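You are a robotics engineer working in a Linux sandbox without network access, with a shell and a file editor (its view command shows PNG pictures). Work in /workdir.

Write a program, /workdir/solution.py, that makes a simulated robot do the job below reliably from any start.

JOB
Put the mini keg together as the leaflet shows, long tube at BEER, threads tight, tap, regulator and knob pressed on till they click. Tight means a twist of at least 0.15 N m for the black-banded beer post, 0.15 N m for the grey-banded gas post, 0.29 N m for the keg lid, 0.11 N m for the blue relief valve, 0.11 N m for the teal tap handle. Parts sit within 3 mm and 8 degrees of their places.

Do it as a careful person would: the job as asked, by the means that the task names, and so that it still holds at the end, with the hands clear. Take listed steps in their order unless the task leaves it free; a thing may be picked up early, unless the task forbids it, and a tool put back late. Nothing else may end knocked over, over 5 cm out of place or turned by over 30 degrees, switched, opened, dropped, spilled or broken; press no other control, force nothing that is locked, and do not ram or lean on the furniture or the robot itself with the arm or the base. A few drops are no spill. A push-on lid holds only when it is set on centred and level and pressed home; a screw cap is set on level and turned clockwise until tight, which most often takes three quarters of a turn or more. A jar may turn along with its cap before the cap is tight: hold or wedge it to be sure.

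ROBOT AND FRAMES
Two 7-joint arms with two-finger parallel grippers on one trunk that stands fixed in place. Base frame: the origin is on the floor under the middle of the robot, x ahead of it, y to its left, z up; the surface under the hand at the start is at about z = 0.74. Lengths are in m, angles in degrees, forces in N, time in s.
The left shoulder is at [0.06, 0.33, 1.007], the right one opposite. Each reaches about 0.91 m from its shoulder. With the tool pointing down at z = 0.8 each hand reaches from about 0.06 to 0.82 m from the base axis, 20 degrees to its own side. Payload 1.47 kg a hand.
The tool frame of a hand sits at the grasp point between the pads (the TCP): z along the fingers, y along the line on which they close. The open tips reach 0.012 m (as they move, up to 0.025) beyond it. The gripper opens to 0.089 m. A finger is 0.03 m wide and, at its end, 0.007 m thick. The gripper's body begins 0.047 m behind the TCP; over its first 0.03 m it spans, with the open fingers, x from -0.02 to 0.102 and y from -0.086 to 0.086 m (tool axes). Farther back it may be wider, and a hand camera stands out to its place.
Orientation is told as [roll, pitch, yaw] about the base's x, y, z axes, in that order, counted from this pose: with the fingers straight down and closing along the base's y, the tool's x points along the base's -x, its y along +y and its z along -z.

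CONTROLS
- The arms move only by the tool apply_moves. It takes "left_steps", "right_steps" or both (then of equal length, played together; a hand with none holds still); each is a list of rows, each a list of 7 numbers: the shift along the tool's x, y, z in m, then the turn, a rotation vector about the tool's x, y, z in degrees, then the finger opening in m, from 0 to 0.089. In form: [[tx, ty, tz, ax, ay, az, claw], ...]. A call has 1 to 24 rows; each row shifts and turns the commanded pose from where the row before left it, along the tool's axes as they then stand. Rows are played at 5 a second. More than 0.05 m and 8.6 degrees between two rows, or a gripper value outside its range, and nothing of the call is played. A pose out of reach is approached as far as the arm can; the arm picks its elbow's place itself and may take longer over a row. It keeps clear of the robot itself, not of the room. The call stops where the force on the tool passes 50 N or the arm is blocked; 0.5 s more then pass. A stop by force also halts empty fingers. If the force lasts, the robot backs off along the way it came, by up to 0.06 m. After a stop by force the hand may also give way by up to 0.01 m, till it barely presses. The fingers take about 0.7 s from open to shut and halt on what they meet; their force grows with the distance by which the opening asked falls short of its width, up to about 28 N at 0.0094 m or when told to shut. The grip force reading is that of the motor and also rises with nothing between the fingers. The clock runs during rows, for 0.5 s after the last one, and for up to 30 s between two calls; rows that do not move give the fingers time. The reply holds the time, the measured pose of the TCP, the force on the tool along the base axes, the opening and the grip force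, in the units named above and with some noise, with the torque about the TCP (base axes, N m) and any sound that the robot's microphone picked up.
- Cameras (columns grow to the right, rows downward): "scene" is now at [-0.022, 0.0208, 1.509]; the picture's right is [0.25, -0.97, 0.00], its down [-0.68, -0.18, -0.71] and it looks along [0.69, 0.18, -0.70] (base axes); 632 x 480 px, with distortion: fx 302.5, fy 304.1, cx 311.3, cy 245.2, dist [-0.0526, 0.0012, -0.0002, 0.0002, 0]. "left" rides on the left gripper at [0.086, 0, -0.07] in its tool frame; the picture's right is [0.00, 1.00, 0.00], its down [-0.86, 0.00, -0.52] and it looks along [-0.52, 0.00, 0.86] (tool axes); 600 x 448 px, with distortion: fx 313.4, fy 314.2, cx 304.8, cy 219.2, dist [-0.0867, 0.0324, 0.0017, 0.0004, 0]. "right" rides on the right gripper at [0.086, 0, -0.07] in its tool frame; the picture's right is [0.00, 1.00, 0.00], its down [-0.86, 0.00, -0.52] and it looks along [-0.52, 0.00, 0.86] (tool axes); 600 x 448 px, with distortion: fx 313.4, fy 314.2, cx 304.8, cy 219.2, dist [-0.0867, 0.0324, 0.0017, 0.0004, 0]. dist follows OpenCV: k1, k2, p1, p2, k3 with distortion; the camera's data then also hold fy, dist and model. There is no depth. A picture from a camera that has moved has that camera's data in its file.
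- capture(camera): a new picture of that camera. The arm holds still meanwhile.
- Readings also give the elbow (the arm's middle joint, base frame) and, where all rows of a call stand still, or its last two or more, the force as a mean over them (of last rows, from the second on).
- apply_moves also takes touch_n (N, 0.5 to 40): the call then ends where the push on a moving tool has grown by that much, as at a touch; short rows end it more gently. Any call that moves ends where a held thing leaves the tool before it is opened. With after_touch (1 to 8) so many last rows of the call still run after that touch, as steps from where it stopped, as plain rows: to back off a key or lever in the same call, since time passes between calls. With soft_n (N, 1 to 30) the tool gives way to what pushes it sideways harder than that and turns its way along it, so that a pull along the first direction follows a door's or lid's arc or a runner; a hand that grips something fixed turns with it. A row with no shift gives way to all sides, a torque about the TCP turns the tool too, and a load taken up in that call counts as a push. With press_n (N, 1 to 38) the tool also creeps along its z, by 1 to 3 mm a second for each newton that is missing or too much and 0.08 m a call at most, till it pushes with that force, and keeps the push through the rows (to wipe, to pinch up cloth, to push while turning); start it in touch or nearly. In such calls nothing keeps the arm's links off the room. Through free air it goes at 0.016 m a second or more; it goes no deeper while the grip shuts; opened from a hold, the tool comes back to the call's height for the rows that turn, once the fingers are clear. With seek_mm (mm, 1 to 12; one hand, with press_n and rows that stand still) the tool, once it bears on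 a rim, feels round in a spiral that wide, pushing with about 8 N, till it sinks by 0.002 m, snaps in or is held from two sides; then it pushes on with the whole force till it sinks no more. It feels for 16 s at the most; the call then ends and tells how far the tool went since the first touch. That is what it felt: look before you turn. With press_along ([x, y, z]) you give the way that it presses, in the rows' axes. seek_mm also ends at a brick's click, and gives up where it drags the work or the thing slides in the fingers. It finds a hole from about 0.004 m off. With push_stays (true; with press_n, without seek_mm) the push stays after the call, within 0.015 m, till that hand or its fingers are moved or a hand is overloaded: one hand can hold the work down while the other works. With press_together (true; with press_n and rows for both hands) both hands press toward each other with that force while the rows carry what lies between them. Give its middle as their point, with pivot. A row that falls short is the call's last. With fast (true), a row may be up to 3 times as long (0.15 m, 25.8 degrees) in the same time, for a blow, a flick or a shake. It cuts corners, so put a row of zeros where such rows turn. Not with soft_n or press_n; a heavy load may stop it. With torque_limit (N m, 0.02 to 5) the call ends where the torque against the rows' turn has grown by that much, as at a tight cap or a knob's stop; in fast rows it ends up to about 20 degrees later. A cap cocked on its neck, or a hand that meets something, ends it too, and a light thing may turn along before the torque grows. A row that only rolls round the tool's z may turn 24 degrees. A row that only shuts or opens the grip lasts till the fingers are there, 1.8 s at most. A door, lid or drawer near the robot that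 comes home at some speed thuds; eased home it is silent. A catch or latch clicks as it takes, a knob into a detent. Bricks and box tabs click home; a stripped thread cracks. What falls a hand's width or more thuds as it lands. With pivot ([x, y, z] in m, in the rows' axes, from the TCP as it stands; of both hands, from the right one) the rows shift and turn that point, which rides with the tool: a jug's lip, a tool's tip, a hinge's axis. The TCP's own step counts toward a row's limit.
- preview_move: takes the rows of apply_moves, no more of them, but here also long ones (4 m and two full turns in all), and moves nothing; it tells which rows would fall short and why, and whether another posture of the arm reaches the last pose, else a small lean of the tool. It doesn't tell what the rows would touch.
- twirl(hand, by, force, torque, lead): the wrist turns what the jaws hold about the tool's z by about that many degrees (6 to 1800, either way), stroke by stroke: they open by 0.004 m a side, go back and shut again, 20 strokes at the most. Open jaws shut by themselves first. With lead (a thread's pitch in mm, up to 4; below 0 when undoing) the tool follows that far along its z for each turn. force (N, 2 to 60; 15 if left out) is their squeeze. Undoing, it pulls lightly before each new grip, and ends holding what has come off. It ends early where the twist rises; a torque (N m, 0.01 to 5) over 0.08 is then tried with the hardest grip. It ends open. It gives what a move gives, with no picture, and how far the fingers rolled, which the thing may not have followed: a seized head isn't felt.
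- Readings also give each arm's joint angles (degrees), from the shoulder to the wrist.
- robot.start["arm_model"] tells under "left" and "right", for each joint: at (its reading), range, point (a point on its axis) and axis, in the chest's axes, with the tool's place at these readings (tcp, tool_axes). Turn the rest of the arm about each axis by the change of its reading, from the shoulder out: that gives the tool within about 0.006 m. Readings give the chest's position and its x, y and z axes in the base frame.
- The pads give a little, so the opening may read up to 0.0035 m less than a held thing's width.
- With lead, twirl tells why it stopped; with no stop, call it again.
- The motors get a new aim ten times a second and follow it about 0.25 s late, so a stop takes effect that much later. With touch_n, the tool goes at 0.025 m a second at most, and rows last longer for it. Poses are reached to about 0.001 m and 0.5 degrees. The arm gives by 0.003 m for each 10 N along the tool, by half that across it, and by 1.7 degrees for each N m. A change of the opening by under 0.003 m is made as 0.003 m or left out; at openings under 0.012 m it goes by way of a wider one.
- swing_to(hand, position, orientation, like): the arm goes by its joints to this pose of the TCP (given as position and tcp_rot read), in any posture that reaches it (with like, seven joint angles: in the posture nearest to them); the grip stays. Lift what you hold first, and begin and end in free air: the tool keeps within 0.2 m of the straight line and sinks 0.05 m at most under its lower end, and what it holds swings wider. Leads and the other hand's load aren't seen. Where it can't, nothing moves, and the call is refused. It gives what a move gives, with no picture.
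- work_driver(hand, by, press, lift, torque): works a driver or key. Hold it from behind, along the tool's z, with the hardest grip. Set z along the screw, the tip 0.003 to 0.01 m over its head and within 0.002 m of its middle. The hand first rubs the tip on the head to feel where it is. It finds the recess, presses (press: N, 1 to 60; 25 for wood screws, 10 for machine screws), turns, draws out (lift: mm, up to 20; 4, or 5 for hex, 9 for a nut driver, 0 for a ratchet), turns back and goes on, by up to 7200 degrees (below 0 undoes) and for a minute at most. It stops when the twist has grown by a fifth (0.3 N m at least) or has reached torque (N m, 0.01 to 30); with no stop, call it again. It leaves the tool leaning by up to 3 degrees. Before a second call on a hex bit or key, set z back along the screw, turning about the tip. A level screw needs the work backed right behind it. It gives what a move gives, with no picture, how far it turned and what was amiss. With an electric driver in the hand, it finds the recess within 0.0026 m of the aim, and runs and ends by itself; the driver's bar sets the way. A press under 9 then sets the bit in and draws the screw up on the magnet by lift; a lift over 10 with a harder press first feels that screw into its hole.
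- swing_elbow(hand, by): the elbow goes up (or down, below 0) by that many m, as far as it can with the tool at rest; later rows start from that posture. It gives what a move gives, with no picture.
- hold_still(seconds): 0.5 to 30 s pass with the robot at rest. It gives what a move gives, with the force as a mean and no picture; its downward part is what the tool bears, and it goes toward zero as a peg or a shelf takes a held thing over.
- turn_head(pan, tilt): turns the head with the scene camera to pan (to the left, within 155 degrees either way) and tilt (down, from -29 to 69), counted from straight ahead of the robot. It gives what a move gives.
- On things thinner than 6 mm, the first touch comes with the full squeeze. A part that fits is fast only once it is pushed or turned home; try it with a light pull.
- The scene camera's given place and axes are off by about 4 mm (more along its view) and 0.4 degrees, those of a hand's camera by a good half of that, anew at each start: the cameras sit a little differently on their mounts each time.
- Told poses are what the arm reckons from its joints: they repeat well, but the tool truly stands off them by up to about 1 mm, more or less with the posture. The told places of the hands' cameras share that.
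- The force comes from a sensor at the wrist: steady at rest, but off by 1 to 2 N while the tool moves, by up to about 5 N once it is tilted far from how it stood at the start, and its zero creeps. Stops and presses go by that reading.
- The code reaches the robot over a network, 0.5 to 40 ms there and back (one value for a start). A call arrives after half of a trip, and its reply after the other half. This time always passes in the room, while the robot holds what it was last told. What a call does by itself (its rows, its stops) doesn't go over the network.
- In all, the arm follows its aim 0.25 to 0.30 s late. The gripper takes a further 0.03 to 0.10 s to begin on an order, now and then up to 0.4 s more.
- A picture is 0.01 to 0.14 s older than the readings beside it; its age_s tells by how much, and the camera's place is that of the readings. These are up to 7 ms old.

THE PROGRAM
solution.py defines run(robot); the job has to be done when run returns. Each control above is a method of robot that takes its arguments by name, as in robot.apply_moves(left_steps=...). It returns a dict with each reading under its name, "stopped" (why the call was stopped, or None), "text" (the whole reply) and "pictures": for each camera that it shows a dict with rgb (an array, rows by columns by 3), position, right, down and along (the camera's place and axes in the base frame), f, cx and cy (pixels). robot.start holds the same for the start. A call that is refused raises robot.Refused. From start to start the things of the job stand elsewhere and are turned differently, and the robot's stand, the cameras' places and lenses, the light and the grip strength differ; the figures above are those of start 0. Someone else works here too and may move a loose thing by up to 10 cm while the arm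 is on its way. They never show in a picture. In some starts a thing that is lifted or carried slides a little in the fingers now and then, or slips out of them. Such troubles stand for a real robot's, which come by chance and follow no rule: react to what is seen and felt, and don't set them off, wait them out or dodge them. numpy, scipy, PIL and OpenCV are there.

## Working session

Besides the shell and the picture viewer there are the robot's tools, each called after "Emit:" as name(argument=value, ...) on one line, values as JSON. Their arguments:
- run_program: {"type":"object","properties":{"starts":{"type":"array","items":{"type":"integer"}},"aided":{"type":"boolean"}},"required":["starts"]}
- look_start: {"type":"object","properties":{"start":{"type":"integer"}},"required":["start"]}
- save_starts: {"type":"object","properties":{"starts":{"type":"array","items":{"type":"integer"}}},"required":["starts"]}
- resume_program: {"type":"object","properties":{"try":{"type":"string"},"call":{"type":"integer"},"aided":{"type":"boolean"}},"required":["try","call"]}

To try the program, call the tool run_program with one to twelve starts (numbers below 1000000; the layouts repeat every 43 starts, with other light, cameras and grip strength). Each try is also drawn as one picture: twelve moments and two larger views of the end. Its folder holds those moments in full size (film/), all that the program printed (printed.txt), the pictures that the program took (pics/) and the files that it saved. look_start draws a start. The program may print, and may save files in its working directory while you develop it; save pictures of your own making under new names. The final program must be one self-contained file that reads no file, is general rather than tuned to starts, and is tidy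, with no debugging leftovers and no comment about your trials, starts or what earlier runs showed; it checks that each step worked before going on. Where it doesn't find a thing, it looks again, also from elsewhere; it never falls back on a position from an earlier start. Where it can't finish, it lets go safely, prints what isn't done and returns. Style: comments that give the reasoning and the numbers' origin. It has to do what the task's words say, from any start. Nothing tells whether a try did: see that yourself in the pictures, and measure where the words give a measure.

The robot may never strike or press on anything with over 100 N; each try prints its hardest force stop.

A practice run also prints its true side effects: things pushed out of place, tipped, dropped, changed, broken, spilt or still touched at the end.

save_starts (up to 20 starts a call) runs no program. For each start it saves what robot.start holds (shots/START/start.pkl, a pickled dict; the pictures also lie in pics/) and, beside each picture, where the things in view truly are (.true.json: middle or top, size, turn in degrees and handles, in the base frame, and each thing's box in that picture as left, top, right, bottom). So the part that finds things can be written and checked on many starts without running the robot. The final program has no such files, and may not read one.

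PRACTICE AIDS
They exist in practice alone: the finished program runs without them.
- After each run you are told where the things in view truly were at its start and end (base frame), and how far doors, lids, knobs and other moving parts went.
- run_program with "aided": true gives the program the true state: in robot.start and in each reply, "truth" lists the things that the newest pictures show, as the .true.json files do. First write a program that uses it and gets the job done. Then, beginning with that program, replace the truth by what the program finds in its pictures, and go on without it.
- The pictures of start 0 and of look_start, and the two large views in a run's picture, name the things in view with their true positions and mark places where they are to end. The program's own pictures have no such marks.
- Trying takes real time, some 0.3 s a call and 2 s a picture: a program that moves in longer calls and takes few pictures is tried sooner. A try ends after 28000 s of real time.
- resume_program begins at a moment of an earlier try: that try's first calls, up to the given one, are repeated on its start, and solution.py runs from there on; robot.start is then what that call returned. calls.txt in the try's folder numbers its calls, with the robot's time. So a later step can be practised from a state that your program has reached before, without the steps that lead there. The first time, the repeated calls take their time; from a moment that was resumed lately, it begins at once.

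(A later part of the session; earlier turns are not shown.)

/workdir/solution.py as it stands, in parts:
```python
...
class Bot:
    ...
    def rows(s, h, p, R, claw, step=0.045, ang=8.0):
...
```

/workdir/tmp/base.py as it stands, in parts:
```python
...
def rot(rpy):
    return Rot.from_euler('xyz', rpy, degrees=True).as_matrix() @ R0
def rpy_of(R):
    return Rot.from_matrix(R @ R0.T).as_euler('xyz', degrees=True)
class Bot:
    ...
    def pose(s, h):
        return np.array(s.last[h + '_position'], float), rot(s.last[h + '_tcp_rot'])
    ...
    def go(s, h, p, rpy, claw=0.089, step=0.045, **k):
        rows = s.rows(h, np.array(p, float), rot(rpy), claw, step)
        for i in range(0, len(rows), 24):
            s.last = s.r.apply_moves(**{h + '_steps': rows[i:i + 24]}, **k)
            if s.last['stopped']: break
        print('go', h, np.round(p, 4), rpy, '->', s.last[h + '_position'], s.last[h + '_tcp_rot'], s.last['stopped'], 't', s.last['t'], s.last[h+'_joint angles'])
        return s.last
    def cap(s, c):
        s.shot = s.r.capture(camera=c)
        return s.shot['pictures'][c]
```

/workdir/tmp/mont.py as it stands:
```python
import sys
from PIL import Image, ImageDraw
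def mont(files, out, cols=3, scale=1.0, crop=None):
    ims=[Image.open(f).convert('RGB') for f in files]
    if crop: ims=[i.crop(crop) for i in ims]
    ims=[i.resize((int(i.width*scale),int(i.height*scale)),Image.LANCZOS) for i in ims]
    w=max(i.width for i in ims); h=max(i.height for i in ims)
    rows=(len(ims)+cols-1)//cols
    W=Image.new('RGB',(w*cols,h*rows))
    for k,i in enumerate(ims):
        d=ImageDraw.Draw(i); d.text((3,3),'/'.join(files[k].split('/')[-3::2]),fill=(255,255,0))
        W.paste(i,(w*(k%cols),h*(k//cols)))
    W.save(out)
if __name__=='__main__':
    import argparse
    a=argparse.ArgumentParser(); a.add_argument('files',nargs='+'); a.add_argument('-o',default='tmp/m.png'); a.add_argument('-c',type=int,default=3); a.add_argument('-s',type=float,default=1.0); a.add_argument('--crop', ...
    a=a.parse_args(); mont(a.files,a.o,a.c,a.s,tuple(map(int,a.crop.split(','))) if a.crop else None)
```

View /workdir/tmp/a.png

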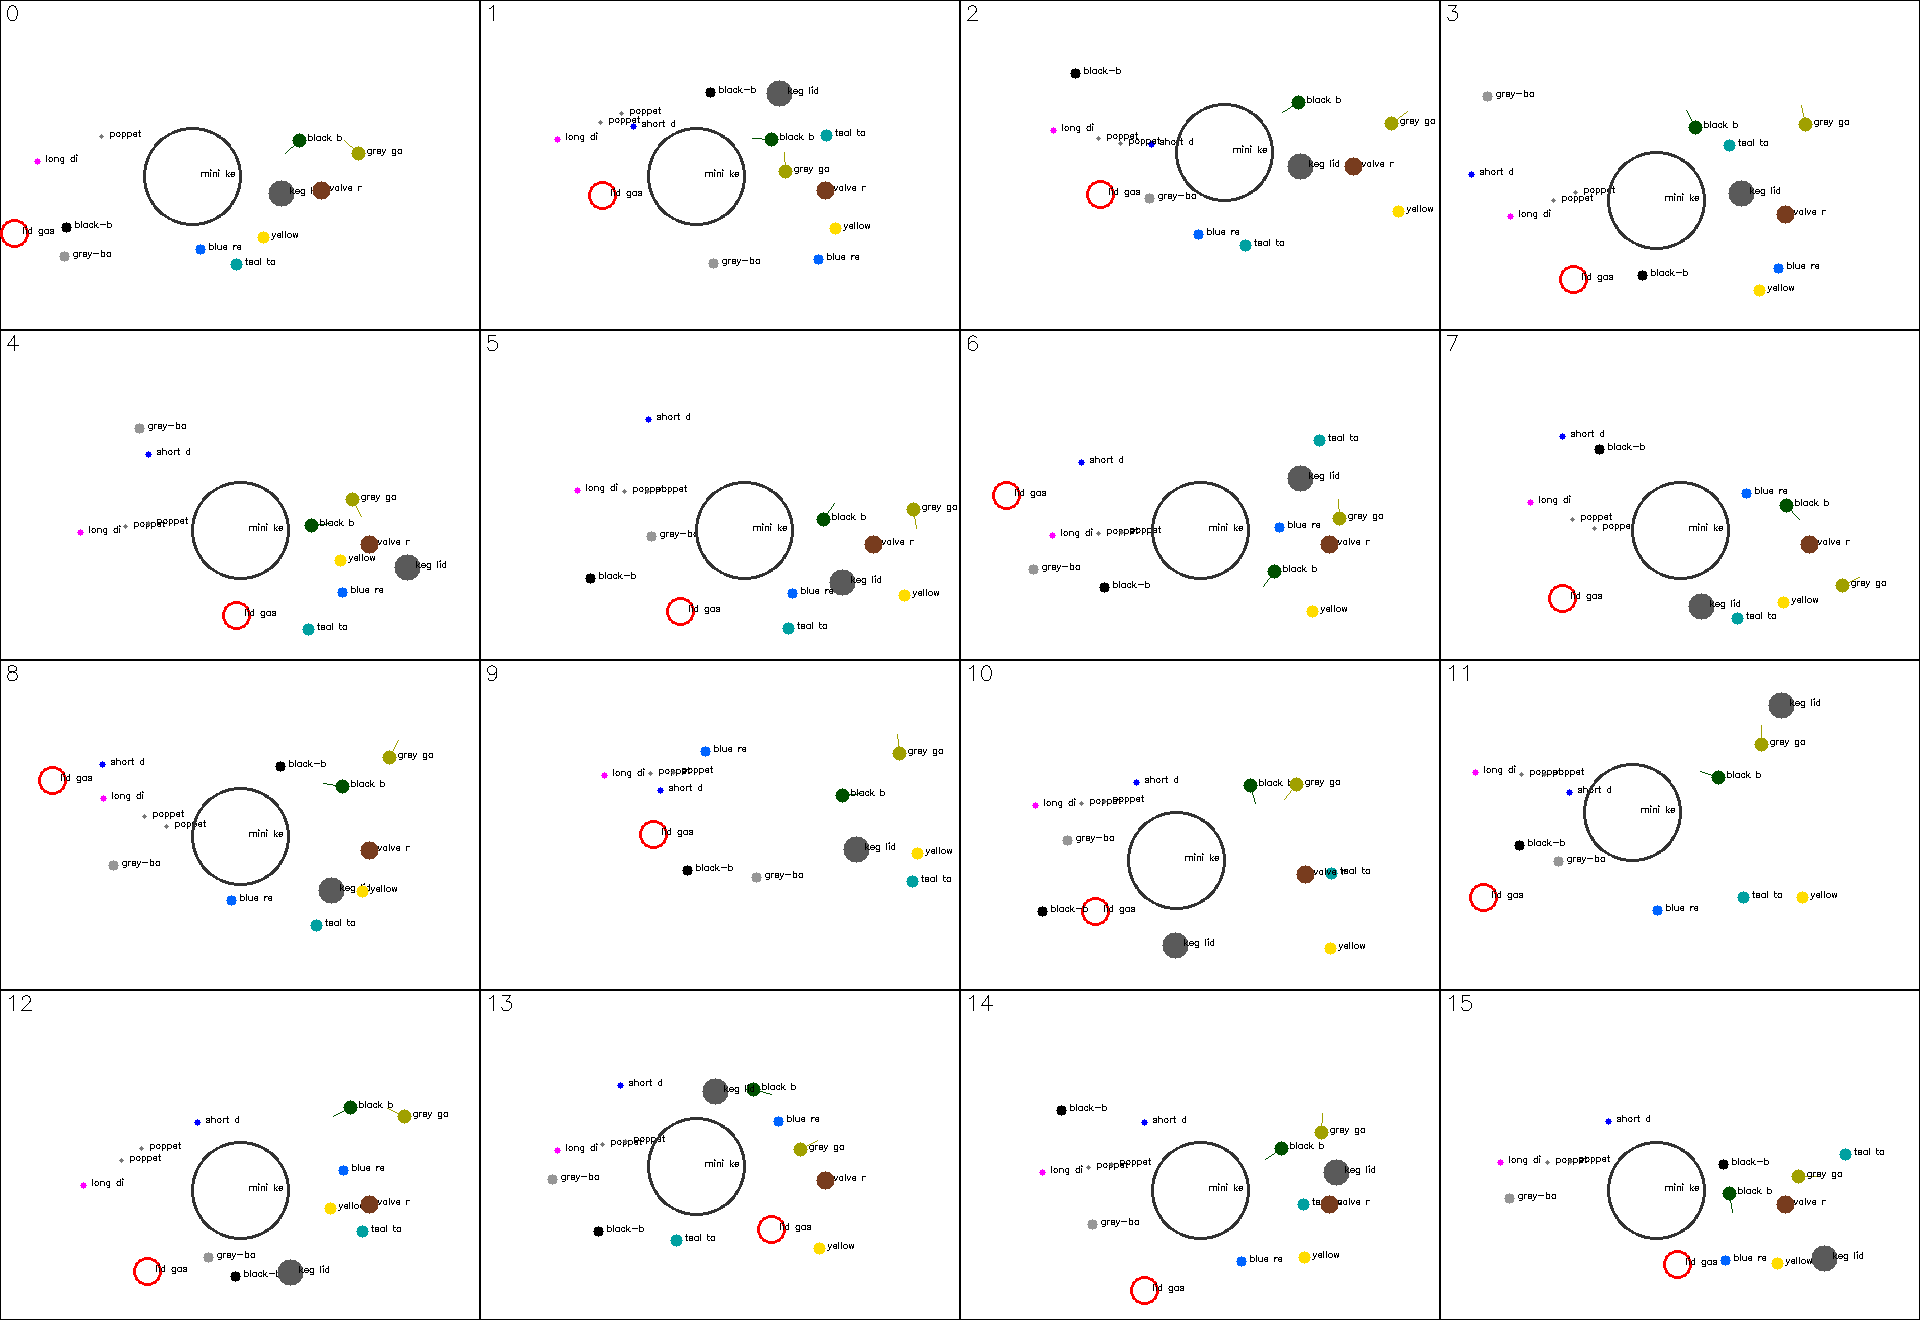

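```bash
cd /workdir; cat tmp/base.py > solution.py; cat >> solution.py <<'EOF'
def run(robot):
    b = Bot(robot)
    def view(h, target, yaw, pitch, dist):
        R = Rot.from_euler('z', yaw, degrees=True).as_matrix() @ rot([0, pitch, 0])
        cam = np.array([0.086, 0, -0.07]); al = np.array([-0.515, 0, 0.857])
        p = np.array(target) - R @ (cam + al * dist)
        p0, Ra = b.pose(h)
        b.go(h, [p0[0], p0[1], max(p0[2], 0.87)], rpy_of(Ra))
        b.go(h, [p[0], p[1], max(p[2], 0.87)], rpy_of(R))
        b.go(h, p, rpy_of(R))
        b.cap(h)
    b.go('left', [0.4, 0.5, 1.05], [0, 0, -90])
    b.go('left', [0.45, 0.5, 0.95], [0, 0, -90])
    view('left', [0.434, 0.365, 0.76], -90, 0, 0.16)
    view('left', [0.464, 0.365, 0.76], -90, -25, 0.15)
    view('left', [0.481, 0.47, 0.743], -90, 0, 0.15)
    b.go('left', [0.5, 0.45, 0.97], [0, 0, -90])
    b.go('left', [0.7, 0.4, 0.97], [0, 0, -90])
    b.cap('left')
    b.go('left', [0.76, 0.33, 0.95], [0, 0, -90])
    view('left', [0.79, 0.329, 0.759], -90, -20, 0.15)
    view('left', [0.675, 0.31, 0.772], -68, 0, 0.15)
    b.go('left', [0.675, 0.31, 0.95], [0, 0, -68])
    b.cap('left')
    b.go('right', [0.42, -0.1, 0.95], [0, 0, -20])
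    view('right', [0.448, 0.083, 0.75], 0, -20, 0.15)
    view('right', [0.417, 0.008, 0.767], 0, -20, 0.16)
    view('right', [0.472, -0.049, 0.747], 0, -20, 0.15)
    view('right', [0.564, -0.087, 0.749], 0, -20, 0.15)
    view('right', [0.675, -0.124, 0.772], 0, -25, 0.16)
    view('right', [0.647, -0.247, 0.772], 0, -25, 0.16)
    view('right', [0.647, -0.247, 0.772], -90, -15, 0.16)
    view('right', [0.675, -0.124, 0.772], -160, 0, 0.16)
    b.cap('scene')
EOF
```

```text
(no output)
```

Emit:
run_program(starts=[0], aided=true)

```text
start 0: the program ran to its end; ended at 59 s after 62 calls; force stops 0; side effects: none; picture: runs/005_start0/film.png
truly, at the start (base frame, m): long dip tube middle [0.631, 0.422, 0.82], turned -68.0 degrees; poppet middle [0.684, 0.288, 0.772], turned -68.0 degrees; lid gasket middle [0.481, 0.47, 0.743], turned -91.0 degrees; black-banded beer post middle [0.494, 0.362, 0.76], turned 5.0 degrees; black beer tap middle [0.675, -0.124, 0.772], turned 134.0 degrees; grey-banded gas post middle [0.434, 0.365, 0.76], turned -41.0 degrees; grey gas regulator middle [0.647, -0.247, 0.772], turned 47.0 degrees; keg lid middle [0.564, -0.087, 0.749], turned 41.0 degrees; blue relief valve middle [0.448, 0.083, 0.75], turned -118.0 degrees; teal tap handle middle [0.417, 0.008, 0.767], turned -8.0 degrees; yellow pressure knob middle [0.472, -0.049, 0.747], turned 163.0 degrees; valve rest middle [0.57, -0.17, 0.745], turned -90.0 degrees; mini keg middle [0.6, 0.1, 0.843], turned -90.0 degrees; blue hose plug middle [0.411, 0.699, 0.748], turned 0.0 degrees; blue gas hose middle [0.445, 0.609, 0.744]; worn washer middle [0.46, -0.4, 0.744], turned -90.0 degrees
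truly, at the end (base frame, m): long dip tube middle [0.631, 0.422, 0.82], turned -68.0 degrees; poppet middle [0.666, 0.333, 0.772], turned -68.0 degrees; short dip tube middle [0.806, 0.329, 0.759], turned -164.0 degrees; poppet middle [0.684, 0.288, 0.772], turned -68.0 degrees; lid gasket middle [0.481, 0.47, 0.743], turned -91.0 degrees; black-banded beer post middle [0.494, 0.362, 0.76], turned 5.0 degrees; black beer tap middle [0.675, -0.124, 0.772], turned 134.0 degrees; grey-banded gas post middle [0.434, 0.365, 0.76], turned -41.0 degrees; grey gas regulator middle [0.647, -0.247, 0.772], turned 47.0 degrees; keg lid middle [0.564, -0.087, 0.749], turned 41.0 degrees; blue relief valve middle [0.448, 0.083, 0.75], turned -118.0 degrees; teal tap handle middle [0.417, 0.008, 0.767], turned -8.0 degrees; yellow pressure knob middle [0.472, -0.049, 0.747], turned 163.0 degrees; valve rest middle [0.57, -0.17, 0.745], turned -90.0 degrees; tube stand middle [0.658, 0.355, 0.754], turned -68.0 degrees; mini keg middle [0.6, 0.1, 0.843], turned -90.0 degrees
, -41.9, 19.8, -106.4]
go right [ 0.4598 -0.0481  0.87  ] [-1.00000000e-01 -2.01000000e+01  6.21202086e-18] -> [0.4593, -0.0498, 0.8698] [-0.1, -20.0, 0.0] None t 41.4 [26.3, 3.4, 11.3, 135.7, -28.3, 27.9, -118.9]
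go right [ 0.5522 -0.087   0.87  ] [  0. -20.   0.] -> [0.5532, -0.0866, 0.8704] [0.3, -19.7, -0.2] None t 42.5 [19.4, 12.8, 8.6, 124.0, -23.6, 27.5, -132.9]
go right [ 0.5522 -0.087   0.807 ] [  0. -20.   0.] -> [0.5525, -0.0866, 0.8076] [-0.1, -20.2, 0.0] None t 43.5 [25.4, 20.4, 1.2, 125.3, -30.7, 18.6, -125.7]
go right [ 0.5525 -0.0866  0.87  ] [ -0.1 -20.2   0. ] -> [0.5517, -0.0873, 0.8692] [-0.1, -20.1, 0.0] None t 44.6 [22.2, 12.5, 5.8, 124.7, -23.8, 26.9, -132.6]
go right [ 0.6499 -0.124   0.87  ] [  0. -25.   0.] -> [0.6503, -0.1233, 0.8703] [-0.2, -25.1, 0.2] None t 45.8 [16.7, 23.2, 3.7, 111.6, -25.3, 23.4, -139.0]
go right [ 0.6499 -0.124   0.8344] [  0. -25.   0.] -> [0.6498, -0.1247, 0.835] [0.3, -25.2, -0.3] None t 46.6 [17.6, 26.9, 1.8, 112.5, -28.1, 18.6, -135.7]
go right [ 0.6498 -0.1247  0.87  ] [  0.3 -25.2  -0.3] -> [0.6497, -0.1253, 0.8688] [0.3, -25.1, -0.3] None t 47.4 [18.1, 23.1, 2.0, 112.2, -23.7, 22.6, -139.9]
go right [ 0.6219 -0.247   0.87  ] [  0. -25.   0.] -> [0.6221, -0.2456, 0.8709] [-0.3, -25.0, 0.3] None t 48.6 [3.0, 13.7, 5.2, 126.7, -17.6, 15.6, -156.4]
go right [ 0.6219 -0.247   0.8344] [  0. -25.   0.] -> [0.6221, -0.2471, 0.8353] [0.2, -25.0, 0.1] None t 49.4 [3.9, 18.3, 3.2, 127.4, -20.8, 10.1, -153.7]
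go right [ 0.6221 -0.2471  0.87  ] [  0.2 -25.    0.1] -> [0.6219, -0.2472, 0.8701] [0.2, -25.0, 0.0] None t 50.4 [1.2, 13.8, 6.7, 126.9, -17.3, 15.2, -156.9]
go right [ 0.647  -0.2331  0.87  ] [-6.36110936e-15 -1.50000000e+01 -9.00000000e+01] -> [0.6473, -0.2328, 0.869] [0.1, -15.1, -90.2] None t 53.4 [22.8, 32.6, -10.5, 89.3, -10.2, 62.5, -71.1]
go right [ 0.647  -0.2331  0.8378] [-6.36110936e-15 -1.50000000e+01 -9.00000000e+01] -> [0.6462, -0.2339, 0.8373] [0.0, -15.2, -90.2] None t 54.4 [22.4, 34.9, -10.2, 91.1, -10.4, 58.6, -70.2]
go right [ 0.6462 -0.2339  0.87  ] [  0.  -15.2 -90.2] -> [0.646, -0.234, 0.8699] [0.0, -15.1, -90.2] None t 55.2 [22.3, 32.3, -10.1, 89.5, -10.5, 62.6, -71.0]
go right [ 0.6716 -0.1252  0.87  ] [   0.    0. -160.] -> [0.6731, -0.1254, 0.872] [-0.2, 0.1, -160.1] None t 57.6 [29.2, 40.9, -15.8, 75.8, 11.6, 64.8, -7.8]
go right [ 0.6716 -0.1252  0.8391] [   0.    0. -160.] -> [0.6704, -0.125, 0.8379] [0.2, -0.4, -159.9] None t 58.6 [29.4, 42.8, -15.3, 78.2, 11.6, 60.9, -7.8]
```

```bash
cd /workdir; python3 tmp/mont.py $(ls runs/005_start0/pics/*left.png | tail -n +2) -o tmp/a.png -c 4 -s 0.8;  python3 tmp/mont.py $(ls runs/005_start0/pics/*right.png | tail -n +2) -o tmp/b.png -c 4 -s 1.6 --crop 160,80,450,340
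```

```text
(no output)
```

View /workdir/tmp/a.png

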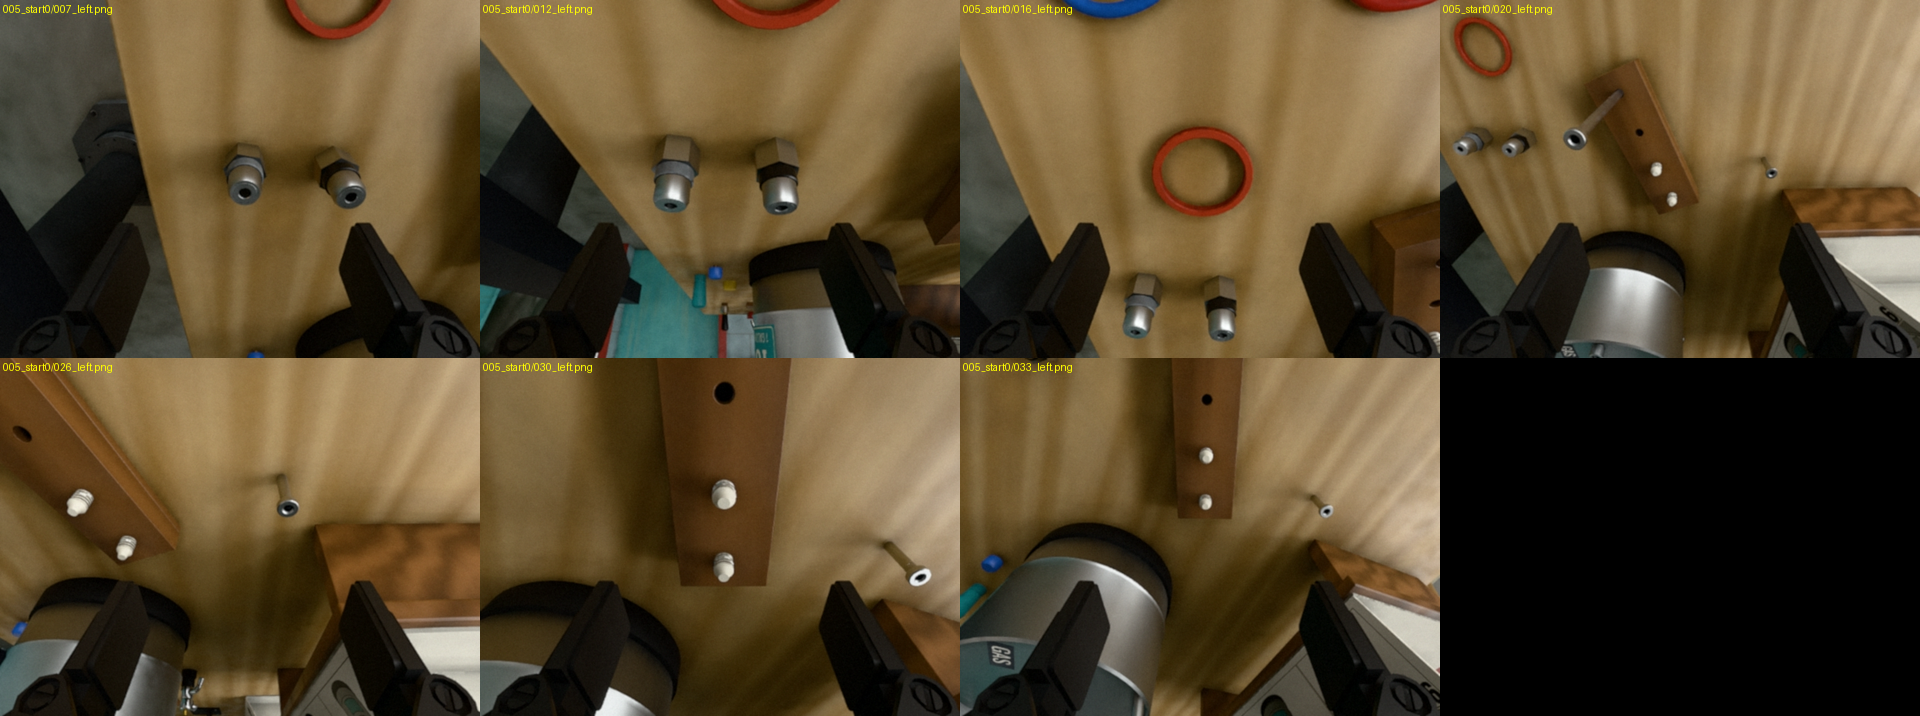

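View /workdir/tmp/b.png

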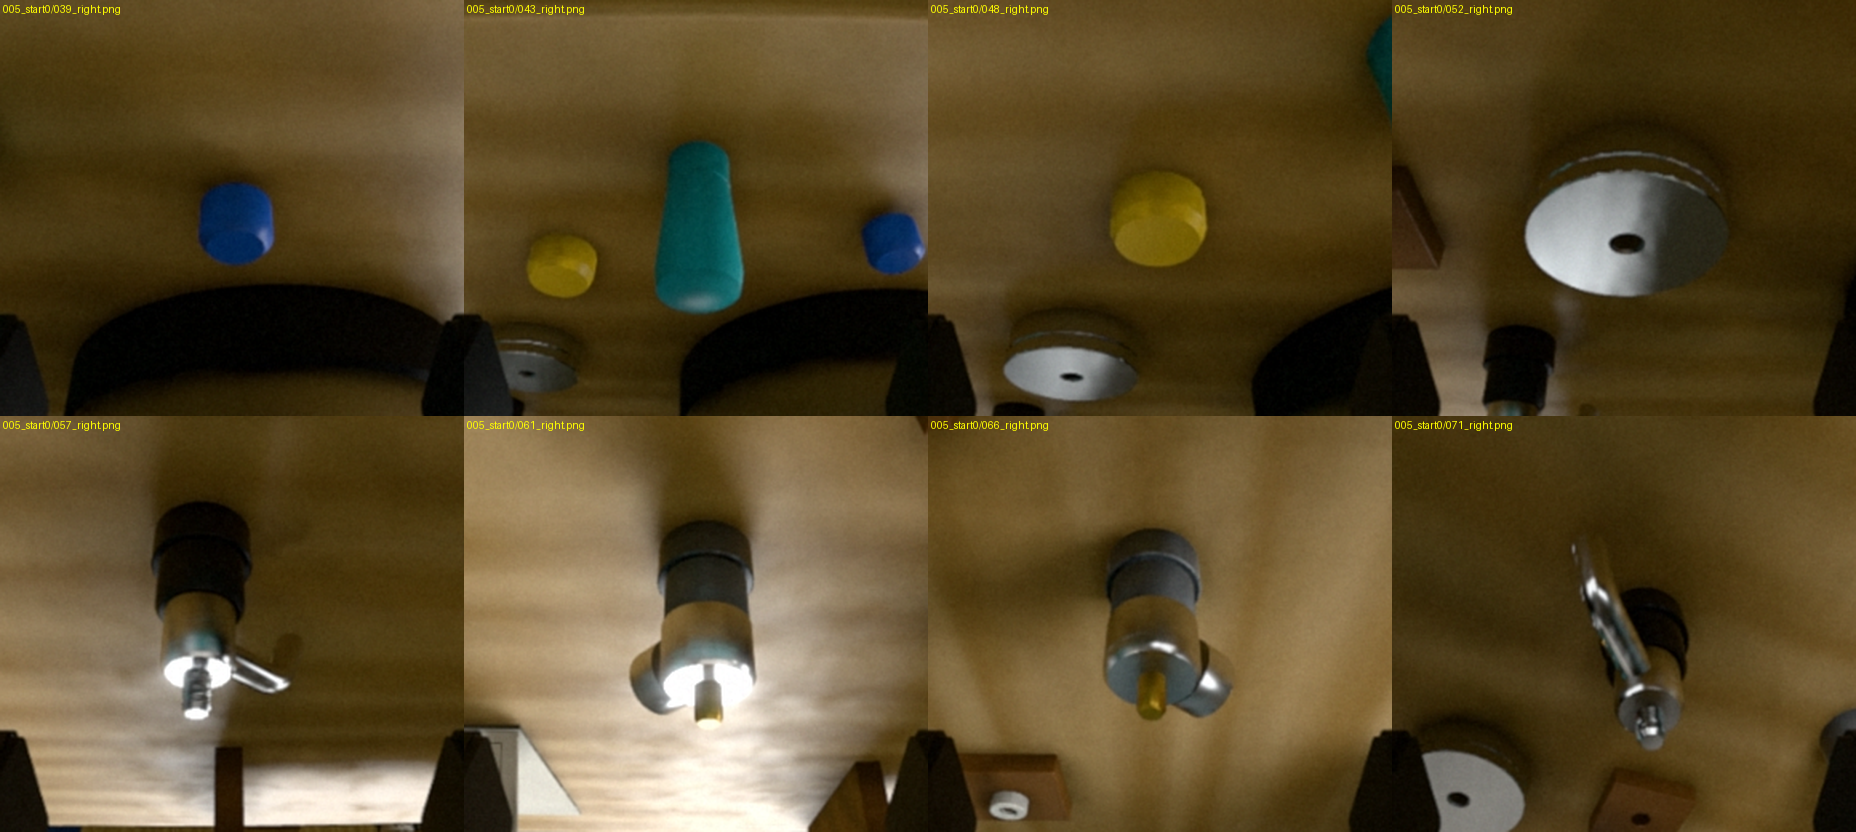

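```bash
cd /workdir; cat > tmp/t1.py <<'EOF'
import pickle,numpy as np,sys
sys.path.insert(0,'tmp')
from base import *
np.set_printoptions(precision=4,suppress=True,linewidth=200)
ims=[]
for s in range(0,10):
    st=pickle.load(open(f'shots/{s}/start.pkl','rb'))
    for h in ['left','right']:
        p=st['pictures'][h]; R=rot(st[h+'_tcp_rot']); t=np.array(st[h+'_position'])
        print(s,h,R.T@(p['position']-t),R.T@p['along'],R.T@p['right'],p['f'],p['cx'],p['cy'],p['dist'],p['rgb'].shape)
        ims.append(p['rgb'][250:370,100:520])
    m=st['arm_model']['right']; print('   ',st['chest position'],st['chest axes'],m['point'][0],st['pictures']['scene']['position'],st['pictures']['scene']['f'])
W=np.vstack([np.hstack(ims[i:i+4]) for i in range(0,20,4)])
cv2.imwrite('tmp/a.png',W[...,::-1])
EOF
python3 tmp/t1.py
```

```text
0 left [ 0.0851 -0.0006 -0.0701] [-0.5154 -0.001   0.857 ] [-0.0006  1.      0.0008] 313.4 304.8 219.2 [-0.0867  0.0324  0.0017  0.0004  0.    ] (448, 600, 3)
0 right [ 0.0846 -0.0007 -0.0712] [-0.5152 -0.0007  0.8571] [0.0005 1.     0.001 ] 313.4 304.8 219.2 [-0.0867  0.0324  0.0017  0.0004  0.    ] (448, 600, 3)
    [0.0001, 0.0, 1.007] [[1.0, 0.0004, 0.0], [-0.0004, 1.0, 0.0], [0.0, 0.0, 1.0]] [0.06, -0.33, 0.0] [-0.022   0.0208  1.509 ] 302.5
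1 left [ 0.0866  0.0001 -0.0702] [-0.5169  0.0006  0.8561] [-0.0002  1.     -0.0008] 313.4 304.8 219.2 [-0.0867  0.0324  0.0017  0.0004  0.    ] (448, 600, 3)
1 right [ 0.0867 -0.0001 -0.0712] [-0.5172  0.0009  0.8558] [ 0.      1.     -0.0011] 313.4 304.8 219.2 [-0.0867  0.0324  0.0017  0.0004  0.    ] (448, 600, 3)
    [-0.0, -0.0001, 1.0068] [[1.0, 0.0004, 0.0], [-0.0004, 1.0, 0.0], [0.0, 0.0, 1.0]] [0.06, -0.33, 0.0] [-0.0257  0.0087  1.4998] 308.9
2 left [ 0.0851  0.     -0.0702] [-0.5172 -0.      0.8558] [0.0012 1.     0.0007] 313.4 304.8 219.2 [-0.0867  0.0324  0.0017  0.0004  0.    ] (448, 600, 3)
2 right [ 0.0846 -0.0001 -0.0715] [-0.5178  0.0002  0.8555] [0.002  1.     0.0008] 313.4 304.8 219.2 [-0.0867  0.0324  0.0017  0.0004  0.    ] (448, 600, 3)
    [0.0001, 0.0001, 1.0072] [[1.0, 0.0004, 0.0], [-0.0004, 1.0, 0.0], [0.0, 0.0, 1.0]] [0.06, -0.33, 0.0] [-0.0246 -0.0035  1.5008] 282.9
3 left [ 0.0861  0.0004 -0.0705] [-0.5153  0.      0.857 ] [-0.0003  1.     -0.0001] 313.4 304.8 219.2 [-0.0867  0.0324  0.0017  0.0004  0.    ] (448, 600, 3)
3 right [ 0.0868  0.0008 -0.0713] [-0.5161  0.0005  0.8565] [-0.0001  1.     -0.0007] 313.4 304.8 219.2 [-0.0867  0.0324  0.0017  0.0004  0.    ] (448, 600, 3)
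    [-0.0001, 0.0002, 1.007] [[1.0, 0.0, 0.0], [0.0, 1.0, 0.0], [0.0, 0.0, 1.0]] [0.06, -0.33, 0.0] [-0.0291  0.0096  1.4955] 298.2
4 left [ 0.0861 -0.0009 -0.0704] [-0.5178 -0.0006  0.8554] [-0.001   1.      0.0001] 313.4 304.8 219.2 [-0.0867  0.0324  0.0017  0.0004  0.    ] (448, 600, 3)
4 right [ 0.0865 -0.0014 -0.0717] [-0.5177 -0.0002  0.8556] [-0.0004  1.      0.    ] 313.4 304.8 219.2 [-0.0867  0.0324  0.0017  0.0004  0.    ] (448, 600, 3)
    [-0.0001, -0.0001, 1.007] [[1.0, 0.0, 0.0], [0.0, 1.0, 0.0], [0.0, 0.0, 1.0]] [0.06, -0.33, 0.0] [-0.0276 -0.0011  1.4966] 308.5
5 left [ 0.0851 -0.0007 -0.0706] [-0.5171  0.0007  0.8559] [0.0016 1.     0.0002] 313.4 304.8 219.2 [-0.0867  0.0324  0.0017  0.0004  0.    ] (448, 600, 3)
5 right [ 0.085  -0.0016 -0.0718] [-0.5178  0.0013  0.8555] [ 0.0017  1.     -0.0004] 313.4 304.8 219.2 [-0.0867  0.0324  0.0017  0.0004  0.    ] (448, 600, 3)
    [0.0001, -0.0001, 1.0071] [[1.0, 0.0004, 0.0], [-0.0004, 1.0, 0.0], [0.0, 0.0, 1.0]] [0.06, -0.33, 0.0] [-0.0272 -0.0046  1.4973] 329.2
6 left [ 0.086  -0.0007 -0.0703] [-0.5173  0.0007  0.8558] [ 0.0012  1.     -0.0001] 313.4 304.8 219.2 [-0.0867  0.0324  0.0017  0.0004  0.    ] (448, 600, 3)
6 right [ 0.0867 -0.0009 -0.0717] [-0.5176  0.0005  0.8556] [ 0.0002  1.     -0.0004] 313.4 304.8 219.2 [-0.0867  0.0324  0.0017  0.0004  0.    ] (448, 600, 3)
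    [-0.0, -0.0001, 1.0069] [[1.0, 0.0, 0.0], [0.0, 1.0, 0.0], [0.0, 0.0, 1.0]] [0.06, -0.33, 0.0] [-0.0268  0.0037  1.4977] 293.9
7 left [ 0.085  -0.0002 -0.0702] [-0.5157  0.0018  0.8568] [ 0.0014  1.     -0.0011] 313.4 304.8 219.2 [-0.0867  0.0324  0.0017  0.0004  0.    ] (448, 600, 3)
7 right [ 0.0843 -0.0004 -0.0716] [-0.5158  0.0013  0.8567] [ 0.0004  1.     -0.0012] 313.4 304.8 219.2 [-0.0867  0.0324  0.0017  0.0004  0.    ] (448, 600, 3)
    [0.0001, 0.0002, 1.007] [[1.0, 0.0004, 0.0], [-0.0004, 1.0, 0.0], [0.0, 0.0, 1.0]] [0.06, -0.33, 0.0] [-0.0276 -0.0058  1.497 ] 297.0
8 left [ 0.0855  0.0009 -0.0701] [-0.5184  0.001   0.8551] [ 0.0002  1.     -0.001 ] 313.4 304.8 219.2 [-0.0867  0.0324  0.0017  0.0004  0.    ] (448, 600, 3)
8 right [ 0.0858  0.0013 -0.0716] [-0.5178  0.0006  0.8555] [-0.0009  1.     -0.0012] 313.4 304.8 219.2 [-0.0867  0.0324  0.0017  0.0004  0.    ] (448, 600, 3)
    [-0.0, -0.0001, 1.0067] [[1.0, 0.0004, 0.0], [-0.0004, 1.0, 0.0], [0.0, 0.0, 1.0]] [0.06, -0.33, 0.0] [-0.0255 -0.0024  1.4994] 298.9
9 left [ 0.0856 -0.0011 -0.0702] [-0.5175 -0.0013  0.8557] [-0.0005  1.      0.0013] 313.4 304.8 219.2 [-0.0867  0.0324  0.0017  0.0004  0.    ] (448, 600, 3)
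9 right [ 0.0851 -0.0016 -0.0718] [-0.5168 -0.0015  0.8561] [-0.0006  1.      0.0014] 313.4 304.8 219.2 [-0.0867  0.0324  0.0017  0.0004  0.    ] (448, 600, 3)
    [0.0, 0.0001, 1.0069] [[1.0, 0.0004, 0.0], [-0.0004, 1.0, 0.0], [0.0, 0.0, 1.0]] [0.06, -0.33, 0.0] [-0.0245 -0.0132  1.5025] 287.3
```

```bash
cd /workdir; cat > tmp/base.py <<'EOF'
import numpy as np, cv2, pickle
from scipy.spatial.transform import Rotation as Rot
np.set_printoptions(precision=4,suppress=True,linewidth=200)
R0 = np.diag([-1.0, 1.0, -1.0])
SH={'left':np.array([0.06,0.33,1.007]),'right':np.array([0.06,-0.33,1.007])}
def rot(rpy):
    return Rot.from_euler('xyz', rpy, degrees=True).as_matrix() @ R0
def axes(phi, tau):
    f,t=np.radians(phi),np.radians(tau)
    h=np.array([np.cos(f),np.sin(f),0]); up=np.array([0,0,1.])
    x=np.cos(t)*h+np.sin(t)*up; z=np.sin(t)*h-np.cos(t)*up
    return np.column_stack([x,np.cross(z,x),z])
def azim(h,p):
    return np.degrees(np.arctan2(p[1]-SH[h][1],p[0]-SH[h][0]))
def wrap(a): return (a+180)%360-180
def tipz(gap): return 0.012+np.sqrt(0.055**2-(gap/2-0.009)**2)-0.042
def stretch(h,p,R):
    d=p-0.247*R[:,2]-SH[h]; dz=d@R[:,2]
    return np.hypot(np.linalg.norm(d-dz*R[:,2])-0.076,dz)
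class Bot:
    def __init__(s, robot):
        s.r = robot; s.last = robot.start; s.n = 0; s.cmd={}; s.claw={}; s.log=[]
        for h in SH: s.sync(h); s.claw[h]=min(0.089,s.last[h+'_finger_gap'])
    def sync(s,h): s.cmd[h]=s.pose(h)
    def pose(s, h):
        return np.array(s.last[h + '_position'], float), rot(s.last[h + '_tcp_rot'])
    def ang(s,h):
        p,R=s.cmd[h]; phi=np.degrees(np.arctan2(R[0,1],-R[1,1])); tau=np.degrees(np.arctan2(R[2,0],-R[2,2]))
        return azim(h,p)+wrap(phi-azim(h,p)),tau
    def play(s,h,poses,claw=None,**k):
        if claw is not None: s.claw[h]=claw
        for i in range(0,len(poses),24):
            p0,Ra=s.cmd[h]; rows=[]
            for p,R in poses[i:i+24]:
                rows.append([*map(float,Ra.T@(p-p0)),*map(float,np.degrees(Rot.from_matrix(Ra.T@R).as_rotvec())),float(s.claw[h])]); p0,Ra=p,R
            s.last=s.r.apply_moves(**{h+'_steps':rows},**k); s.cmd[h]=(p0,Ra)
            if s.last['stopped']: s.sync(h); break
        return s.last
    def go(s, h, p, phi=None, tau=None, claw=None, step=0.045, wait=0, quiet=False, **k):
        p=np.array(p,float); p0=s.cmd[h][0]; f0,t0=s.ang(h)
        phi=f0 if phi is None else azim(h,p)+wrap(phi-azim(h,p)); tau=t0 if tau is None else tau
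        n=int(max(1,np.ceil(np.linalg.norm(p-p0)/step),np.ceil(np.hypot(phi-f0,tau-t0)/7.5)))
        poses=[(p0+(p-p0)*u,axes(f0+(phi-f0)*u,t0+(tau-t0)*u)) for u in np.arange(1,n+1)/n]
        s.play(h,poses+poses[-1:]*wait,claw,**k)
        if not quiet: s.say(h,'go %s %.0f %.0f'%(p,phi,tau))
        return s.last
    def say(s,h,msg=''):
        L=s.last; extra=[l for l in L['text'].split('\n') if not l.startswith(('left','right','chest','head','t:','truth'))]
        print('t%.1f'%L['t'],h[0],msg,'err',(s.pose(h)[0]-s.cmd[h][0])*1000,'F',L[h+'_contact_force'],'T',L[h+'_wrist_torque'],'gap',L[h+'_finger_gap'],L[h+'_gripper_force'],L['stopped'] or '',[e[:300] for e in extra] or '')
    def grip(s,h,w,n=1):
        s.play(h,[s.cmd[h]]*n,w); s.say(h,'grip %.3f'%w)
    def cap(s, c, tag=''):
        s.shot = s.r.capture(camera=c); p=dict(s.shot['pictures'][c]); p['cam']=c; p['tag']=tag; p['truth']=s.shot.get('truth')
        p['read']={k:v for k,v in s.last.items() if k not in('pictures','truth')}
        s.log.append(p); pickle.dump(p,open('p%03d.pkl'%len(s.log),'wb'))
        return p
class Cam:
    def __init__(s,p,dp=(0,0,0),dr=(0,0,0)):
        s.rgb=p['rgb']; R=np.column_stack([p['right'],p['down'],p['along']]); u,_,v=np.linalg.svd(R); R=u@v
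        s.p=np.array(p['position'])+R@np.array(dp,float); s.R=R@Rot.from_rotvec(dr).as_matrix()
        s.f=np.array([p['f'],p.get('fy',p['f'])]); s.c=np.array([p['cx'],p['cy']]); s.d=np.array(p.get('dist',np.zeros(5)))
    def proj(s,P):
        Q=(np.asarray(P)-s.p)@s.R; x=Q[...,0]/Q[...,2]; y=Q[...,1]/Q[...,2]; r=x*x+y*y; k1,k2,p1,p2,k3=s.d
        g=1+r*(k1+r*(k2+r*k3))
        return np.stack([x*g+2*p1*x*y+p2*(r+2*x*x),y*g+p1*(r+2*y*y)+2*p2*x*y],-1)*s.f+s.c
    def ray(s,uv):
        uv=np.asarray(uv,float); K=np.array([[s.f[0],0,s.c[0]],[0,s.f[1],s.c[1]],[0,0,1]])
        n=cv2.undistortPoints(uv.reshape(-1,1,2),K,s.d).reshape(uv.shape)
        return np.concatenate([n,np.ones(n.shape[:-1]+(1,))],-1)@s.R.T
    def plane(s,uv,z):
        d=s.ray(uv); return s.p+d*((z-s.p[2])/d[...,2:3])
    def warp(s,P):
        uv=s.proj(P).astype(np.float32); return cv2.remap(s.rgb,uv[...,0],uv[...,1],cv2.INTER_CUBIC)
    def ortho(s,c,half,res):
        a=np.arange(-half,half+res/2,res); X,Y=np.meshgrid(-a,-a,indexing='ij')
        return s.warp(np.stack([X+c[0],Y+c[1],np.full_like(X,c[2])],-1))
EOF
cat tmp/base.py > solution.py; cat >> solution.py <<'EOF'
def run(robot):
    b = Bot(robot)
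    K=np.array([0.55,0.0,0.0])
    b.go('left',[0.35,0.4,1.05],90,0)
    for i in range(3): b.go('left',b.cmd['left'][0])
    for h,side in (('right',-1),('left',1)):
        a=azim(h,K)
        for dphi,tau,z in ((150*-side,0,1.0),(90*-side,0,1.0),(30*-side,0,1.0),(0,30,1.0),(30*side,0,1.0),(90*side,0,1.0),(150*side,0,1.0)):
            b.go(h,K+[0,0,z],a+dphi,tau,wait=2); b.cap(h,'keg')
        b.go(h,K+[-0.03,side*0.15,0.98],side*140,-35); b.cap(h,'side')
        b.go(h,K+[-0.0,side*0.15,0.95],side*90,-35); b.cap(h,'side')
        b.go(h,[0.35,side*0.35,1.05],side*90,0)
    b.go('right',[0.4,-0.12,1.0],-90,-55)
    for phi in (0,90):
        for w in (0.089,0.02):
            b.go('left',[0.4,0.1,0.97],phi,0,claw=w,wait=4); b.cap('right','grip')
    b.cap('left','closed')
    b.cap('scene')
EOF
```

```text
(no output)
```

Emit:
run_program(starts=[6])

```text
start 6: the program ran to its end; ended at 77 s after 55 calls; force stops 0; side effects: none; picture: runs/006_start6/film.png
truly, at the start (base frame, m): long dip tube middle [0.539, 0.307, 0.82], turned -87.0 degrees; poppet middle [0.544, 0.211, 0.772], turned -87.0 degrees; short dip tube middle [0.692, 0.247, 0.759], turned 64.0 degrees; poppet middle [0.546, 0.163, 0.772], turned -87.0 degrees; lid gasket middle [0.623, 0.404, 0.743], turned -72.0 degrees; black-banded beer post middle [0.431, 0.2, 0.76], turned -57.0 degrees; black beer tap middle [0.465, -0.156, 0.772], turned 144.0 degrees; grey-banded gas post middle [0.469, 0.346, 0.76], turned -79.0 degrees; grey gas regulator middle [0.575, -0.29, 0.772], turned 1.0 degrees; keg lid middle [0.658, -0.21, 0.749], turned 1.0 degrees; blue relief valve middle [0.556, -0.166, 0.75], turned 55.0 degrees; teal tap handle middle [0.737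, -0.248, 0.767], turned -173.0 degrees; yellow pressure knob middle [0.381, -0.235, 0.747], turned 34.0 degrees; tube stand middle [0.542, 0.235, 0.754], turned -87.0 degrees; mini keg middle [0.55, 0.0, 0.843], turned -90.0 degrees; valve rest middle [0.52, -0.27, 0.745], turned -90.0 degrees
truly, at the end (base frame, m): long dip tube middle [0.539, 0.307, 0.82], turned -87.0 degrees; poppet middle [0.544, 0.211, 0.772], turned -87.0 degrees; poppet middle [0.546, 0.163, 0.772], turned -87.0 degrees; lid gasket middle [0.623, 0.404, 0.743], turned -72.0 degrees; black-banded beer post middle [0.431, 0.2, 0.76], turned -57.0 degrees; black beer tap middle [0.465, -0.156, 0.772], turned 144.0 degrees; grey-banded gas post middle [0.469, 0.346, 0.76], turned -79.0 degrees; keg lid middle [0.658, -0.21, 0.749], turned 1.0 degrees; yellow pressure knob middle [0.381, -0.235, 0.747], turned 34.0 degrees; mini keg middle [0.55, 0.0, 0.843], turned -90.0 degrees; tube stand middle [0.542, 0.235, 0.754], turned -87.0 degrees; valve rest middle [0.52, -0.27, 0.745], turned -90.0 degrees
 0.2  
t20.3 r go [0.55 0.   1.  ] 34 30 err [-0.3  0.2 -0.5] F [-0.6, -0.1, 0.4] T [0.0, -0.05, -0.01] gap 0.0889 0.0  
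t22.4 r go [0.55 0.   1.  ] 4 0 err [ 0.1  0.4 -0.6] F [0.0, -0.1, 0.1] T [0.0, 0.02, 0.0] gap 0.0889 0.0  
t25.0 r go [0.55 0.   1.  ] -56 0 err [-0.7  0.5 -0.4] F [-0.1, -0.2, 0.3] T [0.04, -0.01, 0.0] gap 0.0889 0.0  
t27.6 r go [0.55 0.   1.  ] -116 0 err [-0.2  0.2 -0.5] F [-0.1, -0.1, 0.4] T [0.01, -0.02, 0.0] gap 0.0889 0.1  
t29.4 r go [ 0.52 -0.15  0.98] -140 -35 err [-0.7 -0.2 -0.4] F [-0.7, -0.3, 0.5] T [0.01, -0.07, -0.03] gap 0.0889 0.0  
t31.4 r go [ 0.55 -0.15  0.95] -90 -35 err [ 0.3 -0.3 -0.2] F [-0.2, -0.4, 0.7] T [-0.03, -0.02, -0.02] gap 0.0889 0.0  
t33.3 r go [ 0.35 -0.35  1.05] -90 0 err [ 0.  -0.2 -0.5] F [-0.2, 0.0, 0.5] T [0.01, -0.03, -0.01] gap 0.0889 0.0  
t42.2 l go [0.55 0.   1.  ] -184 0 err [ 1.6  0.  -1.8] F [0.3, 0.5, 0.0] T [-0.08, 0.03, 0.01] gap 0.0889 0.0  
t44.8 l go [0.55 0.   1.  ] -124 0 err [ 1.3 -0.4 -1.8] F [0.1, 0.3, 0.1] T [-0.05, 0.02, 0.0] gap 0.0889 0.0  
t47.4 l go [0.55 0.   1.  ] -64 0 err [ 1.7 -0.3 -2.1] F [0.3, -0.1, 0.0] T [0.03, 0.03, 0.0] gap 0.0889 0.0  
t49.6 l go [0.55 0.   1.  ] -34 30 err [ 1.4 -0.3 -1.5] F [-0.4, 1.1, 0.3] T [-0.14, -0.04, -0.05] gap 0.0889 0.0  
t51.7 l go [0.55 0.   1.  ] -4 0 err [ 1.2 -0.6 -1.6] F [-0.1, 0.5, 0.0] T [-0.08, -0.01, 0.02] gap 0.0889 0.1  
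t54.3 l go [0.55 0.   1.  ] 56 0 err [ 1.9 -0.4 -1.9] F [0.2, 0.4, -0.1] T [-0.05, 0.03, 0.0] gap 0.0889 0.0  
t56.9 l go [0.55 0.   1.  ] 116 0 err [ 1.5 -0.3 -1.9] F [0.1, 0.3, 0.3] T [-0.03, 0.02, 0.0] gap 0.0889 0.1  
t58.8 l go [0.52 0.15 0.98] 140 -35 err [ 0.3  0.  -1.9] F [-1.1, 1.1, 0.7] T [-0.1, -0.08, 0.0] gap 0.0889 0.0  
t60.8 l go [0.55 0.15 0.95] 90 -35 err [ 0.5 -0.9 -2.5] F [-1.4, -0.8, 1.8] T [0.27, -0.19, 0.14] gap 0.0889 0.0  
t62.8 l go [0.35 0.35 1.05] 90 0 err [ 0.4 -0.7 -1.9] F [0.2, 0.1, 0.3] T [0.0, 0.02, 0.02] gap 0.0889 0.1  
t64.9 r go [ 0.4  -0.12  1.  ] -90 -55 err [ 0.  -0.3  0. ] F [-0.3, -0.4, 1.0] T [-0.1, -0.02, -0.04] gap 0.0889 0.0  
t68.7 l go [0.4  0.1  0.97] 0 0 err [ 0.7 -1.  -2.5] F [0.1, 0.4, -0.2] T [-0.06, 0.0, 0.0] gap 0.0889 0.1  
t70.9 l go [0.4  0.1  0.97] 0 0 err [ 0.7 -1.  -2.4] F [0.2, 0.2, -0.2] T [-0.03, 0.01, 0.0] gap 0.0194 0.1  
t74.6 l go [0.4  0.1  0.97] 90 0 err [ 0.5 -1.1 -2.4] F [0.4, 0.3, 0.4] T [-0.05, 0.05, 0.01] gap 0.0889 0.0  
t76.8 l go [0.4  0.1  0.97] 90 0 err [ 1.  -1.  -2.5] F [0.3, 0.2, 0.0] T [-0.02, 0.03, 0.0] gap 0.0205 0.0
```

```bash
cd /workdir; head -8 runs/006_start6/printed.txt; ls runs/006_start6; F=($(ls runs/006_start6/pics/*.png | tail -n +4)); python3 tmp/mont.py ${F[1]} ${F[3]} ${F[7]} ${F[8]} ${F[18]} ${F[19]} ${F[20]} ${F[21]} ${F[22]} -o tmp/a.png
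```

```text
t8.3 l go [0.35 0.4  1.05] 90 0 err [-0.4 -1.7 -0.5] F [0.1, -0.2, 0.0] T [0.03, 0.01, 0.02] gap 0.0889 0.1  
t9.1 l go [0.35 0.4  1.05] 90 0 err [ 0.2 -1.1 -0.1] F [0.1, 0.4, 0.0] T [-0.06, 0.0, 0.01] gap 0.0889 0.0  
t9.8 l go [0.35 0.4  1.05] 90 0 err [ 0.2 -1.1 -0.1] F [0.1, 0.2, 0.1] T [-0.02, 0.01, 0.01] gap 0.0889 0.0  
t10.6 l go [0.35 0.4  1.05] 90 0 err [ 0.2 -1.1 -0.1] F [0.3, 0.1, 0.0] T [-0.02, 0.04, 0.01] gap 0.0889 0.1  
t12.9 r go [0.55 0.   1.  ] 184 0 err [-0.5  1.  -0.5] F [0.0, -0.1, 0.0] T [0.01, 0.01, 0.0] gap 0.0889 0.1  
t15.5 r go [0.55 0.   1.  ] 124 0 err [ 0.1  0.1 -0.5] F [0.0, -0.1, 0.2] T [0.01, 0.0, 0.0] gap 0.0889 0.2  
t18.1 r go [0.55 0.   1.  ] 64 0 err [0.2 0.2 0.2] F [-0.1, -0.1, 0.2] T [0.03, -0.01, 0.0] gap 0.0889 0.2  
t20.3 r go [0.55 0.   1.  ] 34 30 err [-0.3  0.2 -0.5] F [-0.6, -0.1, 0.4] T [0.0, -0.05, -0.01] gap 0.0889 0.0  
calls.txt
film
film.png
p001.pkl
p002.pkl
p003.pkl
p004.pkl
p005.pkl
p006.pkl
p007.pkl
p008.pkl
p009.pkl
p010.pkl
p011.pkl
p012.pkl
p013.pkl
p014.pkl
p015.pkl
p016.pkl
p017.pkl
p018.pkl
p019.pkl
p020.pkl
p021.pkl
p022.pkl
p023.pkl
p024.pkl
pics
printed.txt
solution.py
```

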